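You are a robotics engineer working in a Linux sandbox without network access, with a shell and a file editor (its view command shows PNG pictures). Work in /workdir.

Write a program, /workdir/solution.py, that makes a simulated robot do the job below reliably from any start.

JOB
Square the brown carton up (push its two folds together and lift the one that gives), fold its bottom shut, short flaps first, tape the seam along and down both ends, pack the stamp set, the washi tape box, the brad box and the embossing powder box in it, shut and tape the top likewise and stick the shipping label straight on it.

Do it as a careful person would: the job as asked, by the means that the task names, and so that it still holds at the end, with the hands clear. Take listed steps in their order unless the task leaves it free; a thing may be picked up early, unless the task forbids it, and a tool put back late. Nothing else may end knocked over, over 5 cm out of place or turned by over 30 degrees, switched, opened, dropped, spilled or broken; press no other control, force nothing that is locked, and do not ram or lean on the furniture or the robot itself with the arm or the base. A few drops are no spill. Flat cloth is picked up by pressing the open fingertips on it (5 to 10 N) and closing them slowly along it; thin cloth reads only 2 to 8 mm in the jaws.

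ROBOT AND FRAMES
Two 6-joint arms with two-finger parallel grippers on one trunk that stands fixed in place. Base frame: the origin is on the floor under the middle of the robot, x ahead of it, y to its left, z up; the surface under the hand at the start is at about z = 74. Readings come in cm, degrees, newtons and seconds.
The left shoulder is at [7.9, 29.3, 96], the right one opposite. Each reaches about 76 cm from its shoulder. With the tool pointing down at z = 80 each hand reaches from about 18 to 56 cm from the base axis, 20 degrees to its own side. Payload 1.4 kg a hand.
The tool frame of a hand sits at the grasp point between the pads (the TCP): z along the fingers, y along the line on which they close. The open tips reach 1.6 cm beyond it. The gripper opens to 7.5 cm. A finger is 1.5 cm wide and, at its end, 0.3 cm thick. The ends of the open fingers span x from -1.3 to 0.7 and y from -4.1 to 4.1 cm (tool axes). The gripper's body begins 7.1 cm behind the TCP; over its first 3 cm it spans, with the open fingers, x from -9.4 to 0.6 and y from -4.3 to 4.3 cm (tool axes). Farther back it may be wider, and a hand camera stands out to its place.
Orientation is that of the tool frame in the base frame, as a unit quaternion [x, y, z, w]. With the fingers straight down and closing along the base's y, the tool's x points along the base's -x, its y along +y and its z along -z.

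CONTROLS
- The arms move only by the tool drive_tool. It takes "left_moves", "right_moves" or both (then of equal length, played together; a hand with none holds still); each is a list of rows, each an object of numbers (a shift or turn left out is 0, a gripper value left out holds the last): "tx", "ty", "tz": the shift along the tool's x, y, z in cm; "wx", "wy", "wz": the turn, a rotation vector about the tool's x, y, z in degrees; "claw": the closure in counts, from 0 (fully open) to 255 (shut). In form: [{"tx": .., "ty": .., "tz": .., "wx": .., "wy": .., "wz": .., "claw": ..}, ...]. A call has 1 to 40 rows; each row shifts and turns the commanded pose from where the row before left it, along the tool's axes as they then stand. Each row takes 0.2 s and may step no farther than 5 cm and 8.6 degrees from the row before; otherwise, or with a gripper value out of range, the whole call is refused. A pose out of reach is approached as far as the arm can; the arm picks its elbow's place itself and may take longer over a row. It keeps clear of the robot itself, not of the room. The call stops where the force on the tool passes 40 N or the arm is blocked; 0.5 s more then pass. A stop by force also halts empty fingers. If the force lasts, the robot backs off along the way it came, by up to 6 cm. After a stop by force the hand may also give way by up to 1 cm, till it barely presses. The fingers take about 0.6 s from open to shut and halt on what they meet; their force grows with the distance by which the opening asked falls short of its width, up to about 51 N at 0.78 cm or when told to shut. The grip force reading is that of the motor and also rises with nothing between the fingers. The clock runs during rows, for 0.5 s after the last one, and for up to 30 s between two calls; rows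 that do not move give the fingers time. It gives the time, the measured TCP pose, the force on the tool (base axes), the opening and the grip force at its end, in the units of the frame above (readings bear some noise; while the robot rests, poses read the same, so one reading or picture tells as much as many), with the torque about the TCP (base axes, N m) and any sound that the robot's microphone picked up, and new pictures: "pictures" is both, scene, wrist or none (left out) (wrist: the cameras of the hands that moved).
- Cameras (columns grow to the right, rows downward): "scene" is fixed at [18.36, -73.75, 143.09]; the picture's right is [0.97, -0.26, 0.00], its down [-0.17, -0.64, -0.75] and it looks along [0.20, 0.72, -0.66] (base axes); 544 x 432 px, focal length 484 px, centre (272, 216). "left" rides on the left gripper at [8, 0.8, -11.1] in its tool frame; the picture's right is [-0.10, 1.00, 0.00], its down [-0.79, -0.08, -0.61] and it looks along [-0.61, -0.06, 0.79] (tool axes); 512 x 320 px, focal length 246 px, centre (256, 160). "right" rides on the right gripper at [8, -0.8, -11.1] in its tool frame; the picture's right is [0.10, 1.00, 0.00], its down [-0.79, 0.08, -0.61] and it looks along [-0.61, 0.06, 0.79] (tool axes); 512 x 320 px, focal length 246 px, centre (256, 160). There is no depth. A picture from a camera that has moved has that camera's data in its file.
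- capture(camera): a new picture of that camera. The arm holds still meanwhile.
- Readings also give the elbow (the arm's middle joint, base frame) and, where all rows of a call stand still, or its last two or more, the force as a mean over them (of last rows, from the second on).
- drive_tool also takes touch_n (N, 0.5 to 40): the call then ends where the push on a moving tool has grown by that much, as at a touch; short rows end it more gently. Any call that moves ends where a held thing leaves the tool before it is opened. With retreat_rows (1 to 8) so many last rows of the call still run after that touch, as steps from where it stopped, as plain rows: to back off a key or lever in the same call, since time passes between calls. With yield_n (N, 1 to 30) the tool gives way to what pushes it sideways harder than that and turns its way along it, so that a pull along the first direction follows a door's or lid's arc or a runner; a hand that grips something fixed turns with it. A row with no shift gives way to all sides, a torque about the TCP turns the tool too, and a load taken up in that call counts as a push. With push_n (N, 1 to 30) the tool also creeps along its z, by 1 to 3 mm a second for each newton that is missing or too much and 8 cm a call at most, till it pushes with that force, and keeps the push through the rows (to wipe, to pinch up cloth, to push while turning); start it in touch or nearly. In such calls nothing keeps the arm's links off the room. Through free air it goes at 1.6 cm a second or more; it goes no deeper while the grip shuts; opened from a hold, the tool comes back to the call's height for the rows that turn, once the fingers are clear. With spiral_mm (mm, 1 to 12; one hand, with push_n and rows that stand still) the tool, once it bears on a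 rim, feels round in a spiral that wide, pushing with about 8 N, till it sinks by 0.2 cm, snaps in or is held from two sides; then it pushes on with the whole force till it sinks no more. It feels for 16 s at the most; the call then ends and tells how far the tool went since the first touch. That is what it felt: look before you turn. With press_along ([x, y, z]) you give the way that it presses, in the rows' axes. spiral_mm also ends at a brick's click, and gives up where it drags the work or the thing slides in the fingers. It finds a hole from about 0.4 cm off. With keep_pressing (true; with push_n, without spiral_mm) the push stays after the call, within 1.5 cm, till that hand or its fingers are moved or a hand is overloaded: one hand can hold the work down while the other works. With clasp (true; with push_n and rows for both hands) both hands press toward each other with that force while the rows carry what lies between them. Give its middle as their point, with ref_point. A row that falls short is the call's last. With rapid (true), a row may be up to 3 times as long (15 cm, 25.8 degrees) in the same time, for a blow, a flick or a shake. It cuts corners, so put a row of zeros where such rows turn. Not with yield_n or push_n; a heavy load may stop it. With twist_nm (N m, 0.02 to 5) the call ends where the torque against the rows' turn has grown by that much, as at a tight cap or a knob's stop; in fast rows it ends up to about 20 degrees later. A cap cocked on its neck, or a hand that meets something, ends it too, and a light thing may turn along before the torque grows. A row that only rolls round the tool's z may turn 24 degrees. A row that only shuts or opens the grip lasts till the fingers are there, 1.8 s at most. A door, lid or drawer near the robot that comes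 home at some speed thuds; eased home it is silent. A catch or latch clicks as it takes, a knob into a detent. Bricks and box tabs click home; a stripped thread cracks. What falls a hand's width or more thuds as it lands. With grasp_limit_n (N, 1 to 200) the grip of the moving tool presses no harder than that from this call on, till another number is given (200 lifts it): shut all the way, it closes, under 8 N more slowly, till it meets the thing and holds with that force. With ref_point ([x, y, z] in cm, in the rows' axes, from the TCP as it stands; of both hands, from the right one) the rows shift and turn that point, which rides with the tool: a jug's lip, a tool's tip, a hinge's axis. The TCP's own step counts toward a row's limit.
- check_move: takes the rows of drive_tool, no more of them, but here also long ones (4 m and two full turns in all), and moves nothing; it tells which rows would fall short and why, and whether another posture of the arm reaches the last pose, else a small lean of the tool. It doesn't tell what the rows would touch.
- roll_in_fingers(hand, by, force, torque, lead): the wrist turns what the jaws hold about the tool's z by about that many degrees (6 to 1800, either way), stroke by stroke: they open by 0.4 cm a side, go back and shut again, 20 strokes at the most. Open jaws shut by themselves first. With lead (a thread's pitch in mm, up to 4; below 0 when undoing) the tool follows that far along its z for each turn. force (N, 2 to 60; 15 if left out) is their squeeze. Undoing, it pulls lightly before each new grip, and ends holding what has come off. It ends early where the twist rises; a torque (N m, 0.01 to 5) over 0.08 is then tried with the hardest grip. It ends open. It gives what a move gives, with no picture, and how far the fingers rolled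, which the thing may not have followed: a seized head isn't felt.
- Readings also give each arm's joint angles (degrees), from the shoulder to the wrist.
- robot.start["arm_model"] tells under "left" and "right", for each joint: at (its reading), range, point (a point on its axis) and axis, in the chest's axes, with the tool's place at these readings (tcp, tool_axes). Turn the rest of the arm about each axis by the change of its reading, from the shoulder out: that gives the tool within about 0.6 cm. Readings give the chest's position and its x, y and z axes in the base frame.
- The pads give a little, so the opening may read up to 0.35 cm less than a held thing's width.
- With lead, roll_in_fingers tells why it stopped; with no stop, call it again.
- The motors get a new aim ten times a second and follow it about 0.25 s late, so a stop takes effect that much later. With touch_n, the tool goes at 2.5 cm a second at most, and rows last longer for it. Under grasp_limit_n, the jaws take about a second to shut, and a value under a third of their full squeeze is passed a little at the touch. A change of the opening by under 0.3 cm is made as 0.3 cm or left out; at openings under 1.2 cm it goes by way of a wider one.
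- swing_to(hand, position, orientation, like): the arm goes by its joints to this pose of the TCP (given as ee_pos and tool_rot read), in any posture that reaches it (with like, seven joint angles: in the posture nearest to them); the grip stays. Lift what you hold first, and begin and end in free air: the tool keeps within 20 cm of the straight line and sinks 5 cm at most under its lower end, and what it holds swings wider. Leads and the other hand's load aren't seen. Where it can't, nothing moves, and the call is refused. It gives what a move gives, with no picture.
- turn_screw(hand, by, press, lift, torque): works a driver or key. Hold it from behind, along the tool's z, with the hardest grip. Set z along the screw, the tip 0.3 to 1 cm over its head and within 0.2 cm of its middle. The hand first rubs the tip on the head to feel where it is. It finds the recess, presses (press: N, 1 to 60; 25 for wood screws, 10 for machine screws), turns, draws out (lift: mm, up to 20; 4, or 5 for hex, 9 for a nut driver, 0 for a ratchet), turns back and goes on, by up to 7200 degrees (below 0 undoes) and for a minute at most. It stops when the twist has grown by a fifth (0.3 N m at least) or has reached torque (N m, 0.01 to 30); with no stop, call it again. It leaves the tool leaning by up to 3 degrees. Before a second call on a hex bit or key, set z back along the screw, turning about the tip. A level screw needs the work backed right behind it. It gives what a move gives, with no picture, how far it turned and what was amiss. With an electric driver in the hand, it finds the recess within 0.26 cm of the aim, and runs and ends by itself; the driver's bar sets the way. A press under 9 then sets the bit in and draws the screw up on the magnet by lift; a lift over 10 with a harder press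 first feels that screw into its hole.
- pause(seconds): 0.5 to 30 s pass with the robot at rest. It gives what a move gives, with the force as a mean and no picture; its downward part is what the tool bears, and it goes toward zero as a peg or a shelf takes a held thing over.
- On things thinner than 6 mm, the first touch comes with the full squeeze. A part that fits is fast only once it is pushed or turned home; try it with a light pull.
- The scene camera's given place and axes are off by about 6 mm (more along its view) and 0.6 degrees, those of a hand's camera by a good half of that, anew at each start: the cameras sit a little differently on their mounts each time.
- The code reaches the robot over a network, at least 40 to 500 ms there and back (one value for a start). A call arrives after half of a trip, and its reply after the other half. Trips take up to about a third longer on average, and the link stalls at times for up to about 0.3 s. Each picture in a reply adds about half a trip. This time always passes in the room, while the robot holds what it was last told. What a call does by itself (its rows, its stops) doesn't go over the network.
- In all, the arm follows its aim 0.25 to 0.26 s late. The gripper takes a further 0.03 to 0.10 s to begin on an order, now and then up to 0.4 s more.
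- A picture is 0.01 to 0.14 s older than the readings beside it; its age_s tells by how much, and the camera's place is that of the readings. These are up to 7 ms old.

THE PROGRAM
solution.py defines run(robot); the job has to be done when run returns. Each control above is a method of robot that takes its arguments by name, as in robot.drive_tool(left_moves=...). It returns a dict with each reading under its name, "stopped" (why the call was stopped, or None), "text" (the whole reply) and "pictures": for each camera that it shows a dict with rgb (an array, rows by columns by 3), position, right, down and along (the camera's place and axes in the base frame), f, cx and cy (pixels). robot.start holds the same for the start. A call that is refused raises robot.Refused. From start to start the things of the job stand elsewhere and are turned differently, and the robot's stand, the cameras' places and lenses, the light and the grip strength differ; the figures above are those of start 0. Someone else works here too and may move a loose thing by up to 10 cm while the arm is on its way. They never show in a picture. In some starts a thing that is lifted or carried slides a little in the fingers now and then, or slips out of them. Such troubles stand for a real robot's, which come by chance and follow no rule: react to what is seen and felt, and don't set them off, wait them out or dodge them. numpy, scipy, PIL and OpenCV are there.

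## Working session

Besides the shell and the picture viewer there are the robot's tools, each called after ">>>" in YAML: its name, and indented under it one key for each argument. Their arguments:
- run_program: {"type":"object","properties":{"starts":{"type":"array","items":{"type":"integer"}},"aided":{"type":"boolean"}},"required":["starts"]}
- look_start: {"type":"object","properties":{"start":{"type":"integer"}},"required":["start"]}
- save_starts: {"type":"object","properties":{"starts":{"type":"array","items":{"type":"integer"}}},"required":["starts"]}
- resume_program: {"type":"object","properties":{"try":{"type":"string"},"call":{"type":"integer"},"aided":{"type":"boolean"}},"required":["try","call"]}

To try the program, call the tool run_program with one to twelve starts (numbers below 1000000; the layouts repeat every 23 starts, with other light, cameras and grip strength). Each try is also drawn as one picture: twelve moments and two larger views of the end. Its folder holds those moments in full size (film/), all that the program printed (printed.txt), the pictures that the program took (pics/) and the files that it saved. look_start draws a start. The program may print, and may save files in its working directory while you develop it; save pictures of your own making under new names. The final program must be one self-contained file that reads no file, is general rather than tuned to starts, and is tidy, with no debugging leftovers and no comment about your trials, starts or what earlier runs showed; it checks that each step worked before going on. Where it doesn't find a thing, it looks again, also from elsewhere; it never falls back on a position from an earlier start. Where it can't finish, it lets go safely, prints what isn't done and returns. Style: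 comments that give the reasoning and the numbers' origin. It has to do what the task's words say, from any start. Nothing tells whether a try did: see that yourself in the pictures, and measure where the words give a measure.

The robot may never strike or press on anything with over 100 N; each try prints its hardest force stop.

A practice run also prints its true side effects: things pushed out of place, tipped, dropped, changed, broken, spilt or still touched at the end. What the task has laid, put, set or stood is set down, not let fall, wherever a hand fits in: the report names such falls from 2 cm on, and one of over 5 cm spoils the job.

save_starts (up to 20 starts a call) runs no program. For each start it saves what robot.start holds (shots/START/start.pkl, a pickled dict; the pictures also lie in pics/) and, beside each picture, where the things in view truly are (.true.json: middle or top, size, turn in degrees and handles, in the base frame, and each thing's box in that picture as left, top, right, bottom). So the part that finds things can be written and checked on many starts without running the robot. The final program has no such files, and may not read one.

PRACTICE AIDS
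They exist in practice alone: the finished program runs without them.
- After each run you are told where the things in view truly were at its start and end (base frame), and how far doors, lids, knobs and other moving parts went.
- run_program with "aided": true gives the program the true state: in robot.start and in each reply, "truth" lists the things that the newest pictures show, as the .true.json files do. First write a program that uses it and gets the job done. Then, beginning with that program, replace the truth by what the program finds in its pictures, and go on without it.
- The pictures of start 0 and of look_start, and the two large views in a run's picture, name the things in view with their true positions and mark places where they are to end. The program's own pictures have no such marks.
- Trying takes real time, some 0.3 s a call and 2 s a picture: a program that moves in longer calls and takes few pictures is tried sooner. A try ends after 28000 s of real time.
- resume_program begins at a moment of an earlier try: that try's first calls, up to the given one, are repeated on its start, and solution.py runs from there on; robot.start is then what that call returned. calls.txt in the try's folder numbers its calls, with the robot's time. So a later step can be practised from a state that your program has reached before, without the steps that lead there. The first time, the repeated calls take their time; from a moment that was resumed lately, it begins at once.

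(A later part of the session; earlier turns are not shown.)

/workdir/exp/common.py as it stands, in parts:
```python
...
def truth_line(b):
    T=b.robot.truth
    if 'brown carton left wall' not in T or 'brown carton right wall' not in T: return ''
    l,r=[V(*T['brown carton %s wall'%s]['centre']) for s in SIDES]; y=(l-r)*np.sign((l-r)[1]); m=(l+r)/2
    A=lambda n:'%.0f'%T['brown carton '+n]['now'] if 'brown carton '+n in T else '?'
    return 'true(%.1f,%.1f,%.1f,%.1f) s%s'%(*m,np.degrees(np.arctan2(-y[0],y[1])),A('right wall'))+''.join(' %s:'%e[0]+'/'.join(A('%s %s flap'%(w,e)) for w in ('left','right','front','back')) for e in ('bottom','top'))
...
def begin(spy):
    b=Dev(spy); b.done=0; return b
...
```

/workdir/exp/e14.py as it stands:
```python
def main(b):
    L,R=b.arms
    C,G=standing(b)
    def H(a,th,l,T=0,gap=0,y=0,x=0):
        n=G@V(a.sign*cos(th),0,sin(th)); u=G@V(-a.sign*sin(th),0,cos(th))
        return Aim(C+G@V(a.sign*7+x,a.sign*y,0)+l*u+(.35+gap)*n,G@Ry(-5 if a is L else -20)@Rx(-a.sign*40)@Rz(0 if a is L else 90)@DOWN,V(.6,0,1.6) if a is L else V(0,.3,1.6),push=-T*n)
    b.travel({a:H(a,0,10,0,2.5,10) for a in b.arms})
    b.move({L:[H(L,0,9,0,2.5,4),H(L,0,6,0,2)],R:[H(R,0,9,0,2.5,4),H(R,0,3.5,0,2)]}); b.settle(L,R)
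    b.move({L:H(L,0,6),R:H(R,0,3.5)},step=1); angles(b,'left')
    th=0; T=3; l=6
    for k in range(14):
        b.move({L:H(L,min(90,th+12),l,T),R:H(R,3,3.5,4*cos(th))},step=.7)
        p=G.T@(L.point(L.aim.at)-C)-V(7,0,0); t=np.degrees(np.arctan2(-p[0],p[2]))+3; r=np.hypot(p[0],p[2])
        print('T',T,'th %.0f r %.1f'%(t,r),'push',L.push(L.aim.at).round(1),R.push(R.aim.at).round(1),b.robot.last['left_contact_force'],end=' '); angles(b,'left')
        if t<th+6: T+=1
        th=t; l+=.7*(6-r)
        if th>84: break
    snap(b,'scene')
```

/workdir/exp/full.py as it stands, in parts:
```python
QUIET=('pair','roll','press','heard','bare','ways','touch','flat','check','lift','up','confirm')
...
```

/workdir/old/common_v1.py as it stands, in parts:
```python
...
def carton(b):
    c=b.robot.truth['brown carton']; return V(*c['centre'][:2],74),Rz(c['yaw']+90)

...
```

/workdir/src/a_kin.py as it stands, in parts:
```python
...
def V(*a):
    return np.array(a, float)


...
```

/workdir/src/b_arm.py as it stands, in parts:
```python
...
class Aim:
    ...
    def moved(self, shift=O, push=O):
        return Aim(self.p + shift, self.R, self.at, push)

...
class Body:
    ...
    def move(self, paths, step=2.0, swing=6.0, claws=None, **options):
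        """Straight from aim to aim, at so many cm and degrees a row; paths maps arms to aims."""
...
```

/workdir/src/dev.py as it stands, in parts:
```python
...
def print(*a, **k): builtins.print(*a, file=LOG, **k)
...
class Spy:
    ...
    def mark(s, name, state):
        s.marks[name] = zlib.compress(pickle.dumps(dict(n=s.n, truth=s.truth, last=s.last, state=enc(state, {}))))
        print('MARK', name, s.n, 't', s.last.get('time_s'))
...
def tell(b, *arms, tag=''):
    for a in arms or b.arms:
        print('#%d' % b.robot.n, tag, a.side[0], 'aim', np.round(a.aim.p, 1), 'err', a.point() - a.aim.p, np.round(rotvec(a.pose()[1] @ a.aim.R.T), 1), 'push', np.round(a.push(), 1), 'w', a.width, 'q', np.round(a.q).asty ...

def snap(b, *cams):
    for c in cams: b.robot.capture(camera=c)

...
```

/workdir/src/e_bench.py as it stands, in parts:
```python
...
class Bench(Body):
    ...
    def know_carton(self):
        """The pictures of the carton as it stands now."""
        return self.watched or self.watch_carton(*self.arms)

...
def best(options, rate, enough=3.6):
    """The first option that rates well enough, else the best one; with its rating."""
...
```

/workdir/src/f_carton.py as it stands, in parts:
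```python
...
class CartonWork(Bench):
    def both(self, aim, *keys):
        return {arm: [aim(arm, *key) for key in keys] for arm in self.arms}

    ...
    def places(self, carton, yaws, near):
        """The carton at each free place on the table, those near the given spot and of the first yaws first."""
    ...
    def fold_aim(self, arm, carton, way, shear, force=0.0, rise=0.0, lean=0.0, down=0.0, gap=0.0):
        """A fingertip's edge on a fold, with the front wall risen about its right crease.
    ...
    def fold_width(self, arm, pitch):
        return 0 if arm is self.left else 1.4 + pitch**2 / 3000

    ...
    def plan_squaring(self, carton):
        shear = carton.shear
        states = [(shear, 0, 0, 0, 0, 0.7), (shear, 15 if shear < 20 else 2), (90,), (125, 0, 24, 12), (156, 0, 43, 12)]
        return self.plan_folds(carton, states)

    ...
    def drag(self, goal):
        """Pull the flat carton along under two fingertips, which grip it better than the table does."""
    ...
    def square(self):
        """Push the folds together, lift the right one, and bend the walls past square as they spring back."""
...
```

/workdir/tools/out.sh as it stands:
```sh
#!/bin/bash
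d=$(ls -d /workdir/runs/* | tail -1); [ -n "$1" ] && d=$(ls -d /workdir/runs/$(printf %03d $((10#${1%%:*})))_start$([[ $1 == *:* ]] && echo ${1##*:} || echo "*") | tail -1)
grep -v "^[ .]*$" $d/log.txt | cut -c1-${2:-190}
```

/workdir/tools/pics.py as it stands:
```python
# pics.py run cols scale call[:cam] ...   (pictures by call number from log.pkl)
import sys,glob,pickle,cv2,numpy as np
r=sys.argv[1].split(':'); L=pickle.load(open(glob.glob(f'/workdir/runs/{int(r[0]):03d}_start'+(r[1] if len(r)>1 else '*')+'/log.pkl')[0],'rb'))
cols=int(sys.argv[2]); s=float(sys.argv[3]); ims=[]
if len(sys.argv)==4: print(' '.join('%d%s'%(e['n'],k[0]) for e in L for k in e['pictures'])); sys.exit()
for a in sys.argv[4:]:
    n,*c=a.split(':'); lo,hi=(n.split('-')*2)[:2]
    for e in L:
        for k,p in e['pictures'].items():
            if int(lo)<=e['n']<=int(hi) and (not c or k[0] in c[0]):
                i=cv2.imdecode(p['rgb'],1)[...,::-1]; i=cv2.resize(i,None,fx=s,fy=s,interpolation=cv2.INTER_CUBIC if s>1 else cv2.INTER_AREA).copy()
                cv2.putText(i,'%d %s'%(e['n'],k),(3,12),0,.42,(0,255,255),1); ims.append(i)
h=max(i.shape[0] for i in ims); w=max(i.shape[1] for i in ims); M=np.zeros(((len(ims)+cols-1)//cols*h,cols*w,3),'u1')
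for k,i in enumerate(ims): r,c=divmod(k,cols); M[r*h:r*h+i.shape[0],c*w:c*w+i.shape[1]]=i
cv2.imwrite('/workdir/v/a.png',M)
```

View /workdir/v/a.png

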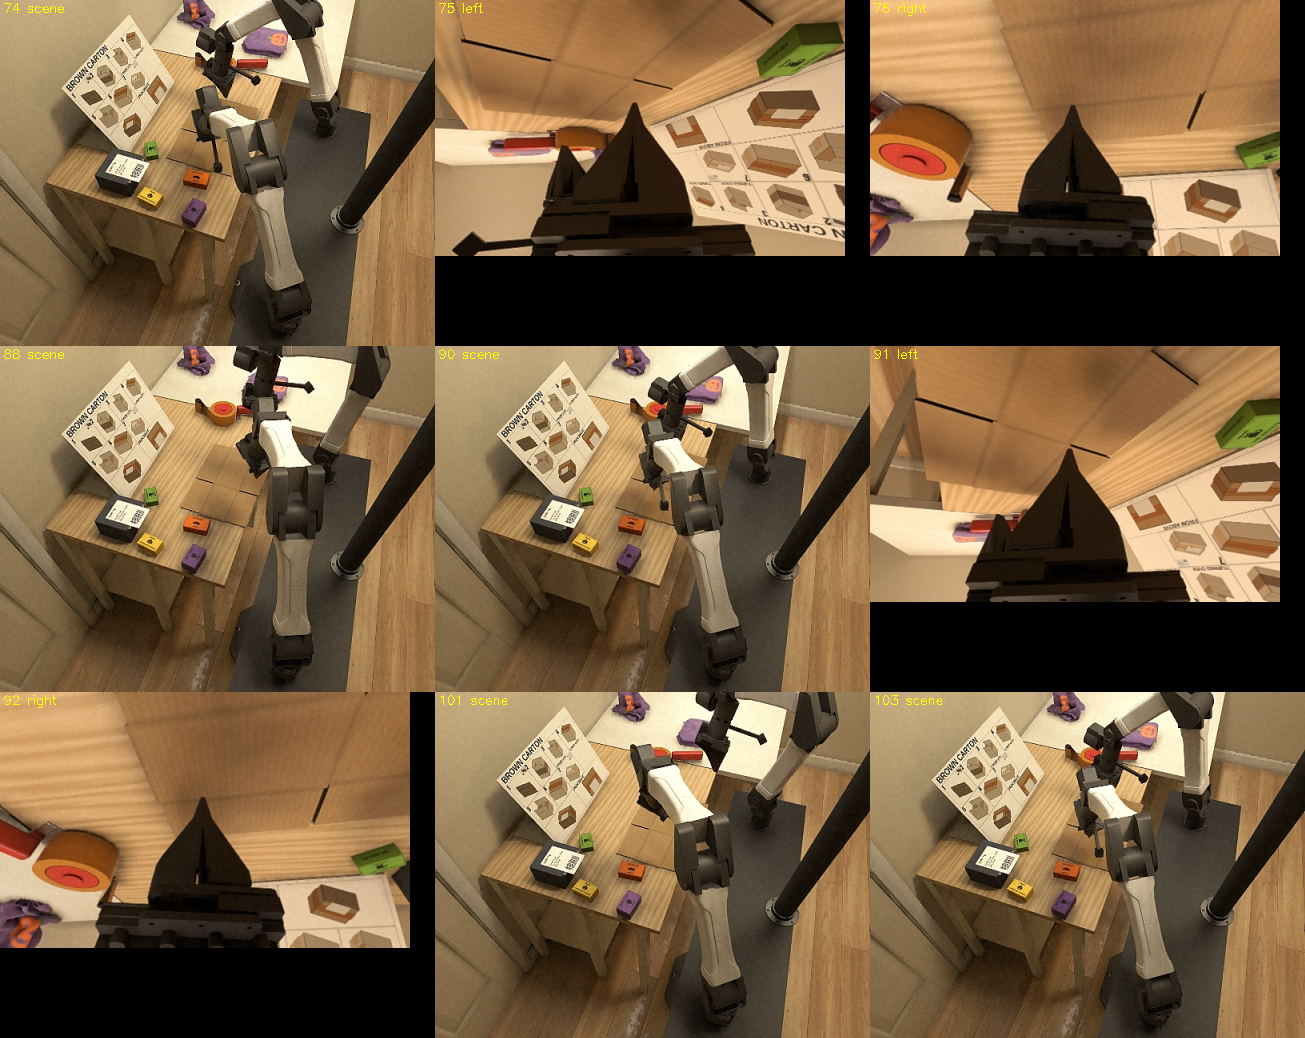

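```bash
cd /workdir && cat > exp/e1.py <<'E'
FILM=True; QUIET=()
def main(b):
    b.know_carton()
    for k in range(3):
        print('plan',b.plan_squaring(b.carton))
        if k==0:
            spots = b.places(b.carton, (0, -10, 10, -20), V(38, -18))
            goal, rating = best(itertools.islice(spots, 60), lambda flat: b.plan_squaring(flat)[1], 2.2)
            b.drag(goal); b.know_carton(); b.robot.mark('dragged',b); continue
        b.square(); b.know_carton()
        if b.carton.shear>50: break
E
python tools/build.py exp/e1.py 87:5 staged; cat tools/build.py | head -30; cat tools/lib.py
```

```text
resume runs/087_start5 67
# build.py exp/eN.py [run[:start] mark]
import sys,pickle,base64,glob,zlib,os
s=''.join(open(f).read() for f in sorted(glob.glob('src/[a-z]_*.py')))+open('src/dev.py').read()+open('exp/common.py').read()+open(sys.argv[1]).read()
if len(sys.argv)>2:
    r=sys.argv[2].split(':'); d=glob.glob(f'runs/{int(r[0]):03d}_start'+(r[1] if len(r)>1 else '*'))[0]
    m=pickle.load(open(d+'/marks.pkl','rb'))[sys.argv[3]]
    s=s.replace('RESUME = None','RESUME = %r'%base64.b64encode(m).decode())
    print('resume',d,pickle.loads(zlib.decompress(m))['n'])
open('solution.py','w').write(s)
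import glob,pickle,os,json
_s=''.join(open(f).read() for f in sorted(glob.glob('/workdir/src/[a-z]_*.py')))+open('/workdir/src/dev.py').read()
exec(compile(_s.replace("LOG = open('log.txt', 'w', buffering=1)",'LOG=None'),'sol','exec'))
CAL13 = dict(left=[-0.01, -0.3, 1.18, 4.31, -0.23, -1.44, 0.42, -1.06, 0.0, 2.13, -0.26, -0.65, 0.01, 0.31, -0.09, -0.12, 0.24, -0.33],
 right=[-0.67, 1.7, 0.36, -6.15, -0.88, 1.88, -0.19, -2.0, -0.01, -3.01, -0.25, -0.1, 0.25, -0.13, -0.06, -0.1, 0.18, 0.11])
def arms(cal=None,n=13):
    st=pickle.load(open(f'/workdir/shots/{n}/start.pkl','rb')); A=[Arm(s,st) for s in SIDES]
    if cal:
        for a in A: a.error=V(*cal[a.side])
    return A
class Cam:
    def __init__(s): s.error=np.zeros(6)
def logviews(run,A,cam=None,start='*'):
    cam=cam or Cam()
    for e in pickle.load(open(glob.glob(f'/workdir/runs/{int(run):03d}_start{start}/log.pkl')[0],'rb')):
        for a in A: a.read(e['last'])
        for k,p in e['pictures'].items():
            v=View(dict(p,rgb=cv2.imdecode(p['rgb'],1)),dict(left=A[0],right=A[1],scene=cam)[k],A); v.n,v.cam,v.truth=e['n'],k,{t['name']:t for t in e['truth'] or []}
            yield v
def draw(v,pieces=(),things=(),s=1.0,text=''):
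    im=v.rgb[...,::-1].copy(); im[v.hidden>0]=im[v.hidden>0]//2+np.array([60,0,0],'u1')
    im=cv2.resize(im,None,fx=s,fy=s,interpolation=cv2.INTER_CUBIC if s>1 else cv2.INTER_AREA)
    P=lambda p: np.round(((v.project(p)+.5)*s-.5)*16).astype(int)
    for e in pieces: a,b=P(np.array([e[0]*.8+e[1]*.2,e[0]*.2+e[1]*.8])); cv2.line(im,tuple(a.tolist()),tuple(b.tolist()),(255,255,0),1,cv2.LINE_AA,4)
    for t in things:
        for c,pts in t.parts:
            if t.p is not None and v.depth(t.p)>5: cv2.polylines(im,[cv2.convexHull(P(t.p+pts@t.R.T).astype('i4'))],True,(255,255,0),1,cv2.LINE_AA,4)
    cv2.putText(im,text,(3,12),0,.42,(0,255,255),1); return im
def sheet(ims,cols=3,out='/workdir/v/a.png'):
    h=max(i.shape[0] for i in ims); w=max(i.shape[1] for i in ims); M=np.zeros(((len(ims)+cols-1)//cols*h,cols*w,3),'u1')
    for k,i in enumerate(ims): r,c=divmod(k,cols); M[r*h:r*h+i.shape[0],c*w:c*w+i.shape[1]]=i
    cv2.imwrite(out,M)
def truecarton(T):
    """carton pose from truth (z = end of bottom flaps)"""
    c=lambda n:V(*T['brown carton '+n]['centre'])
    l,r=c('left wall'),c('right wall'); y=unit(l-r); z=V(*T['brown carton right wall']['axis']); z=unit(z)
    p=(l+r)/2
    if (c('left bottom flap')-p)@z<0: z=-z
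    if y[1]<0: y=-y
    y=unit(y-(y@z)*z); return p,np.column_stack([np.cross(y,z),y,z])
class R0: pass
TN={'label':'shipping label','tape gun':'red tape gun'}
def bench(run,start):
    r=R0(); r.start=pickle.load(open(f'/workdir/shots/{int(start)%23}/start.pkl','rb')); b=Bench(r)
    vs=list(logviews(run,b.arms,b.scene,start)); T={}
    for v in vs: T.update(v.truth)
    return b,vs,T
def truthplace(t,T):
    u=T[TN.get(t.name,t.name)]; return V(*u['centre'][:2],u['yaw']+90*(t.name=='label'))
def gauge(b,T):
    P=np.array([t.place()[:2] for t in b.things.values()]); Q=np.array([truthplace(t,T)[:2] for t in b.things.values()])
    p,q=P-P.mean(0),Q-Q.mean(0); a=np.degrees(np.arctan2((p[:,0]*q[:,1]-p[:,1]*q[:,0]).sum(),(p*q).sum()))
    return (lambda x:Rz(a)@(x-V(*P.mean(0),0))+V(*Q.mean(0),0)),a
def load(run,mark,start='*'):
    exec(open('/workdir/exp/common.py').read(),globals())
    d=pickle.loads(zlib.decompress(pickle.load(open(glob.glob(f'/workdir/runs/{int(run):03d}_start{start}/marks.pkl')[0],'rb'))[mark]))
    r=R0(); r.truth=d['truth']; r.n=d['n']
    return dec(d['state'],{},r)
```

>>> resume_program:
  try: "087_start5"
  call: 67
  aided: true

```text
start 5: the program ran to its end; ended at 186 s after 31 calls; force stops 1, the hardest at 40 N; side effects: tape gun was pushed out of place; picture: runs/088_start5/film.png
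truly, at the start (base frame, cm): brown carton middle [42.5, -20.8, 74.2], turned -90.0 degrees; stamp set middle [40.9, -5.5, 75.5], turned 5.0 degrees; brown carton inside top [38.3, -20.8, 81.3], turned -90.0 degrees; washi tape box middle [37.2, 6.5, 75.9], turned 82.0 degrees; brad box middle [60.1, -11.7, 75.2], turned 122.0 degrees; embossing powder box middle [51.8, 6.2, 75.7], turned 171.0 degrees; shipping label middle [61.0, 1.2, 81.5], turned -90.0 degrees; brown carton back bottom flap middle [34.1, -34.7, 75.1], turned to 0.0 degrees (shut 90.0, open 0.0); brown carton back wall middle [42.5, -34.7, 75.1], turned to 178.0 degrees (shut 90.0, open 0.0); brown carton front bottom flap middle [34.1, -20.8, 74.2], turned to 0.0 degrees (shut 90.0, open 0.0); brown carton left bottom flap middle [34.5, -17.7, 74.8], turned to 0.0 degrees (shut 90.0, open 0.0); brown carton left wall middle [42.5, -17.7, 74.8], turned to 2.0 degrees (shut 90.0, open 0.0); brown carton back top flap middle [50.9, -34.7, 75.1], turned to 0.0 degrees (shut 90.0, open 0.0); brown carton front top flap middle [50.9, -20.8, 74.2], turned to 0.0 degrees (shut 90.0, open 0.0); brown carton left top flap middle [50.5, -17.7, 74.8], turned to 0.0 degrees (shut 90.0, open 0.0); red tape gun middle [47.4, -56.9, 76.9], turned 10.0 degrees
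truly, at the end (base frame, cm): brown carton middle [37.3, -19.0, 74.2], turned -92.0 degrees; stamp set middle [40.9, -5.5, 75.5], turned 5.0 degrees; brown carton inside top [33.1, -18.8, 81.3], turned -92.0 degrees; washi tape box middle [37.2, 6.5, 75.9], turned 82.0 degrees; brad box middle [60.1, -11.7, 75.2], turned 122.0 degrees; embossing powder box middle [51.8, 6.2, 75.7], turned 171.0 degrees; shipping label middle [61.0, 1.2, 81.5], turned -90.0 degrees; brown carton left wall middle [37.4, -15.9, 74.8], turned to 2.0 degrees (shut 90.0, open 0.0); brown carton left bottom flap middle [29.4, -15.6, 74.8], turned to 0.0 degrees (shut 90.0, open 0.0); brown carton front bottom flap middle [28.9, -18.6, 74.2], turned to 0.1 degrees (shut 90.0, open 0.0); brown carton right wall middle [36.5, -36.0, 74.4], turned to 2.0 degrees (shut 90.0, open 0.0); brown carton back wall middle [36.7, -32.9, 75.1], turned to 178.0 degrees (shut 90.0, open 0.0); brown carton right top flap middle [44.5, -36.3, 74.4], turned to 0.0 degrees (shut 90.0, open 0.0); brown carton right bottom flap middle [28.6, -35.6, 74.4], turned to 0.0 degrees (shut 90.0, open 0.0); brown carton left top flap middle [45.4, -16.3, 74.8], turned to 0.0 degrees (shut 90.0, open 0.0); brown carton front top flap middle [45.7, -19.3, 74.2], turned to 0.1 degrees (shut 90.0, open 0.0)
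truly, parts that move: brown carton back bottom flap turns from 90 (shut) to 0 (open) degrees: 0 at the start, 0 to 0 on the way, 0 at the end; brown carton back wall turns from 90 (shut) to 0 (open) degrees: 178 at the start, 178 to 178 on the way, 178 at the end; brown carton front bottom flap turns from 90 (shut) to 0 (open) degrees: 0 at the start, 0 to 0.1 on the way, 0.1 at the end; brown carton left bottom flap turns from 90 (shut) to 0 (open) degrees: 0 at the start, 0 to 0 on the way, 0 at the end; brown carton left wall turns from 90 (shut) to 0 (open) degrees: 2 at the start, 2 to 2 on the way, 2 at the end; brown carton back top flap turns from 90 (shut) to 0 (open) degrees: 0 at the start, 0 to 0 on the way, 0 at the end; brown carton front top flap turns from 90 (shut) to 0 (open) degrees: 0 at the start, 0 to 0.1 on the way, 0.1 at the end; brown carton left top flap turns from 90 (shut) to 0 (open) degrees: 0 at the start, 0 to 0 on the way, 0 at the end
FAILED 2 t 40 N (the readings are from after the stop); the commanded pose is now the measured one
```

```bash
cd /workdir && tools/out.sh 88 260 | head -20; python tools/pics.py 88 3 1 | cut -c1-300
```

```text
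#72 watch C(43.2,-27.9,0.2 s2) 0.46 [0.0 0.0 0.0 0.0] true(42.5,-27.8,74.6,-0.0) s2 b:0/-0/0/0 t:0/-0/0/0
plan ({<<run_path>.Arm object at 0x7fcc40cb6270>: (3, 20), <<run_path>.Arm object at 0x7fcc50fe4690>: (0, 10)}, np.float64(-0.22543091455665526))
#76 check C(43.2,-28.1,0.0 s2) 0.3 1.0 
#88 watch C(37.6,-27.9,-1.4 s2) 0.41 [0.0 0.0 0.0 0.0] true(39.9,-27.8,74.6,14.8) s2 b:0/-0/0/0 t:0/-0/0/0
MARK dragged 88 t 170.6
plan ({<<run_path>.Arm object at 0x7fcc40cb6270>: (-3, 20), <<run_path>.Arm object at 0x7fcc50fe4690>: (0, 0)}, np.float64(0.05189800541419959))
#92 check C(38.0,-27.8,-1.5 s2) 0.31 1.0 
#94 touch [-0.3 0.5 -0.0] [0.0 -0.2 0.4] 
   >>#95 ['stopped in row 8 (right hand): the force on the tool passed its limit at 40 N (the readings are from after the stop); the commanded pose is now the measured one']
, line 1443, in square
    self.move(self.both(aim, (2, 5, 0, 0, 4), (2, 15, 0, 0, 4)), step=0.4)
    ~~~~~~~~~^^^^^^^^^^^^^^^^^^^^^^^^^^^^^^^^^^^^^^^^^^^^^^^^^^^^^^^^^^^^^
  File "solution.py", line 384, in move
    self.send(commands, claws, **options)
    ~~~~~~~~~^^^^^^^^^^^^^^^^^^^^^^^^^^^^
  File "solution.py", line 348, in send
    self.play(poses, claws, **options)
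    ~~~~~~~~~^^^^^^^^^^^^^^^^^^^^^^^^^
  File "solution.py", line 368, in play
    raise Stopped(reply["stopped"] or "a pose is out of reach")
0s 69l 71r 72s 74s 75l 76r 85l 87r 88s 90s 91l 92r
```

```bash
cd /workdir && cat > exp/e1.py <<'E'
FILM=False; QUIET=()
def rep(b,tag):
    tell(b,tag=tag); print('     F',b.robot.last['left_contact_force'],b.robot.last['right_contact_force'])
def main(b):
    carton=b.carton; ways,rating=b.plan_squaring(carton); self=b
    def aim(arm, *state, up=0):
        aim = self.fold_aim(arm, carton, ways[arm], *state)
        return aim.moved(up * Z, aim.push)
    def start(arm, up, down=0):
        return aim(arm, carton.shear, 0, 0, 0, down, 0.7, up=up)
    self.begin(start, (8,), (1,), [], {arm: self.fold_width(arm, ways[arm][1]) for arm in self.arms})
    rep(b,'near'); snap(b,'left','right')
    self.move(self.both(start, (0, 4)), step=0.5); rep(b,'touch')
    for f in (3,6,9,12,15):
        self.move(self.both(aim, (2, f, 0, 0, 4)), step=0.4); rep(b,'f%d'%f)
        if f in (3,12): snap(b,'left','right','scene'); print(truth_line(b))
    self.move(self.both(aim, (12, 15, 0, 0, 4)), step=0.5); rep(b,'lift'); snap(b,'left','right','scene'); print(truth_line(b))
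E
python tools/build.py exp/e1.py 88:5 dragged
```

```text
resume runs/088_start5 88
```

>>> resume_program:
  try: "088_start5"
  call: 88
  aided: true

```text
start 5: the program ran to its end; ended at 192 s after 24 calls; force stops 0; side effects: tape gun was pushed out of place; order box is still touched; order box back is still touched; order box left is still touched; picture: runs/089_start5/film.png
truly, at the start (base frame, cm): brown carton middle [42.5, -20.8, 74.2], turned -90.0 degrees; stamp set middle [40.9, -5.5, 75.5], turned 5.0 degrees; brown carton inside top [38.3, -20.8, 81.3], turned -90.0 degrees; washi tape box middle [37.2, 6.5, 75.9], turned 82.0 degrees; brad box middle [60.1, -11.7, 75.2], turned 122.0 degrees; embossing powder box middle [51.8, 6.2, 75.7], turned 171.0 degrees; shipping label middle [61.0, 1.2, 81.5], turned -90.0 degrees; brown carton back bottom flap middle [34.1, -34.7, 75.1], turned to 0.0 degrees (shut 90.0, open 0.0); brown carton back wall middle [42.5, -34.7, 75.1], turned to 178.0 degrees (shut 90.0, open 0.0); brown carton front bottom flap middle [34.1, -20.8, 74.2], turned to 0.0 degrees (shut 90.0, open 0.0); brown carton left bottom flap middle [34.5, -17.7, 74.8], turned to 0.0 degrees (shut 90.0, open 0.0); brown carton left wall middle [42.5, -17.7, 74.8], turned to 2.0 degrees (shut 90.0, open 0.0); brown carton back top flap middle [50.9, -34.7, 75.1], turned to 0.0 degrees (shut 90.0, open 0.0); brown carton front top flap middle [50.9, -20.8, 74.2], turned to 0.0 degrees (shut 90.0, open 0.0); brown carton left top flap middle [50.5, -17.7, 74.8], turned to 0.0 degrees (shut 90.0, open 0.0); red tape gun middle [47.4, -56.9, 76.9], turned 10.0 degrees
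truly, at the end (base frame, cm): brown carton middle [35.4, -20.8, 74.2], turned -86.0 degrees; stamp set middle [40.9, -5.5, 75.5], turned 5.0 degrees; brown carton inside top [31.2, -21.0, 81.3], turned -86.0 degrees; washi tape box middle [37.2, 6.5, 75.9], turned 82.0 degrees; brad box middle [60.1, -11.7, 75.2], turned 122.0 degrees; embossing powder box middle [51.8, 6.2, 75.7], turned 171.0 degrees; shipping label middle [61.0, 1.2, 81.5], turned -90.0 degrees; brown carton left wall middle [35.2, -17.7, 75.6], turned to 8.1 degrees (shut 90.0, open 0.0); brown carton right wall middle [36.5, -37.7, 75.2], turned to 8.1 degrees (shut 90.0, open 0.0); brown carton left bottom flap middle [27.2, -18.2, 75.6], turned to 0.0 degrees (shut 90.0, open 0.0); brown carton right bottom flap middle [28.5, -38.2, 75.2], turned to 0.0 degrees (shut 90.0, open 0.0); brown carton back wall middle [36.3, -34.6, 76.6], turned to 171.8 degrees (shut 90.0, open 0.0); brown carton left top flap middle [43.1, -17.1, 75.6], turned to 0.0 degrees (shut 90.0, open 0.0); brown carton front bottom flap middle [27.0, -21.3, 74.2], turned to 0.4 degrees (shut 90.0, open 0.0); brown carton back bottom flap middle [27.9, -35.1, 76.5], turned to 0.0 degrees (shut 90.0, open 0.0); brown carton back top flap middle [44.6, -34.0, 76.6], turned to 0.0 degrees (shut 90.0, open 0.0)
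truly, parts that move: brown carton back bottom flap turns from 90 (shut) to 0 (open) degrees: 0 at the start, 0 to 0 on the way, 0 at the end; brown carton back wall turns from 90 (shut) to 0 (open) degrees: 178 at the start, 171.8 to 178 on the way, 171.8 at the end; brown carton front bottom flap turns from 90 (shut) to 0 (open) degrees: 0 at the start, 0 to 0.4 on the way, 0.4 at the end; brown carton left bottom flap turns from 90 (shut) to 0 (open) degrees: 0 at the start, 0 to 0 on the way, 0 at the end; brown carton left wall turns from 90 (shut) to 0 (open) degrees: 2 at the start, 2 to 8.1 on the way, 8.1 at the end; brown carton back top flap turns from 90 (shut) to 0 (open) degrees: 0 at the start, 0 to 0 on the way, 0 at the end; brown carton front top flap turns from 90 (shut) to 0 (open) degrees: 0 at the start, 0 to 0 on the way, 0 at the end; brown carton left top flap turns from 90 (shut) to 0 (open) degrees: 0 at the start, 0 to 0 on the way, 0 at the end
```

```bash
cd /workdir && tools/out.sh 89 260 | head -40
```

```text
#92 check C(38.0,-27.8,-1.6 s2) 0.29 1.0 
#94 near l aim [ 35.1 -10.1  75.4] err [ 0.02 -0.02 -0.05] [ 0.1 -0.1  0.2] push [-0.2  0.5  0.9] w 0.0 q [ 47  43 107  -1  82  48]
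#94 near r aim [ 37.2 -45.6  75.8] err [-0.11 -0.06  0.03] [ 0.  -0.   0.1] push [ 0.1  0.3 -0.2] w 1.4 q [-36  53  83  60  68 -34]
     F [-0.6, 1.4, 0.3] [-0.3, 0.2, 0.3]
#97 touch l aim [ 35.1 -10.1  74.4] err [-0.16  0.58 -0.06] [1.1 0.5 0.2] push [ 0.5 -2.  -5.7] w 0.0 q [ 46  44 107  -1  82  48]
#97 touch r aim [ 37.2 -45.6  74.8] err [-0.04 -0.22  0.35] [-0.5 -0.2  0.1] push [ 0.1  0.7 -5.2] w 1.36 q [-36  54  83  59  68 -34]
     F [-1.0, 2.5, 9.2] [0.3, 1.8, 8.9]
#98 f3 l aim [ 35.1 -10.8  74.4] err [-0.51  0.06  0.04] [ 0.2  0.6 -0.6] push [ 0.5 -3.2 -4.4] w 0.0 q [ 47  45 106  -1  81  49]
#98 f3 r aim [ 37.2 -44.9  74.8] err [ 0.06 -0.64  0.41] [-1.  -0.5 -0.4] push [ 0.1  4.7 -6.7] w 1.4 q [-35  53  85  58  68 -33]
     F [-1.0, 1.8, 1.9] [0.4, -6.2, 7.2]
true(36.9,-27.8,74.6,-1.7) s2 b:0/0/0/0 t:0/0/0/0
#102 f6 l aim [ 35.1 -10.8  74.4] err [-0.76 -0.81  0.26] [-1.2  0.5 -1.2] push [ 0.4 -3.5 -2.2] w 0.0 q [ 48  45 105  -2  80  49]
#102 f6 r aim [ 37.2 -44.9  74.8] err [ 0.09 -0.62  0.36] [-1.2 -0.6 -0.3] push [ 0.1  7.6 -6.1] w 1.4 q [-35  53  85  57  68 -33]
     F [-1.7, 5.0, 3.5] [1.2, -8.4, 7.1]
#103 f9 l aim [ 35.1 -10.8  74.4] err [-0.88 -0.72  0.13] [-0.9  0.6 -1.2] push [ 0.2 -6.3 -1.5] w 0.0 q [ 48  45 105  -2  81  49]
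#103 f9 r aim [ 37.2 -44.9  74.8] err [ 0.15 -0.68  0.31] [-1.5 -0.6 -0.1] push [ 0.3 10.5 -5.8] w 1.36 q [-35  53  85  57  69 -33]
     F [-0.2, 8.4, 1.5] [-0.7, -11.9, 7.5]
#104 f12 l aim [ 35.1 -10.8  74.4] err [-0.83 -0.7   0.17] [-0.8  0.5 -1.2] push [ 0.1 -9.5 -1.5] w 0.0 q [ 48  45 105  -2  81  49]
#104 f12 r aim [ 37.2 -44.9  74.8] err [ 0.17 -0.78  0.25] [-1.6 -0.5 -0. ] push [ 0.4 13.5 -5.8] w 1.33 q [-35  53  85  57  69 -33]
     F [-0.9, 10.9, 0.9] [-0.3, -13.1, 7.8]
true(36.9,-28.2,74.6,-1.1) s2 b:0/0/0/0 t:0/0/0/0
#108 f15 l aim [ 35.1 -10.8  74.4] err [-0.92 -0.56  0.03] [-0.5  0.7 -1.1] push [ -0.1 -12.5  -1.3] w 0.0 q [ 48  45 105  -2  81  49]
#108 f15 r aim [ 37.2 -44.9  74.8] err [ 0.17 -0.78  0.16] [-1.8 -0.4  0.1] push [ 0.6 16.3 -5.4] w 1.33 q [-35  53  85  57  69 -33]
     F [0.9, 12.5, 1.9] [-1.2, -16.0, 6.4]
#109 lift l aim [ 35.1 -10.8  74.4] err [-1.21 -0.24 -0.2 ] [ 0.3  1.4 -1.1] push [  0.3 -13.2  -1.7] w 0.0 q [ 48  45 105  -1  81  49]
#109 lift r aim [ 37.2 -44.6  77.3] err [ 0.53 -0.59 -0.56] [-1.9 -1.3  0.9] push [-0.  15.   1.4] w 1.29 q [-34  51  85  59  69 -33]
     F [-0.9, 13.4, 1.1] [1.3, -16.0, -0.9]
true(35.9,-27.7,75.4,3.7) s8 b:0/0/0/0 t:0/0/0/0
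```

```bash
cd /workdir && python tools/pics.py 89 2 1.3 95-96 105-106 110-111
```

```text
(no output)
```

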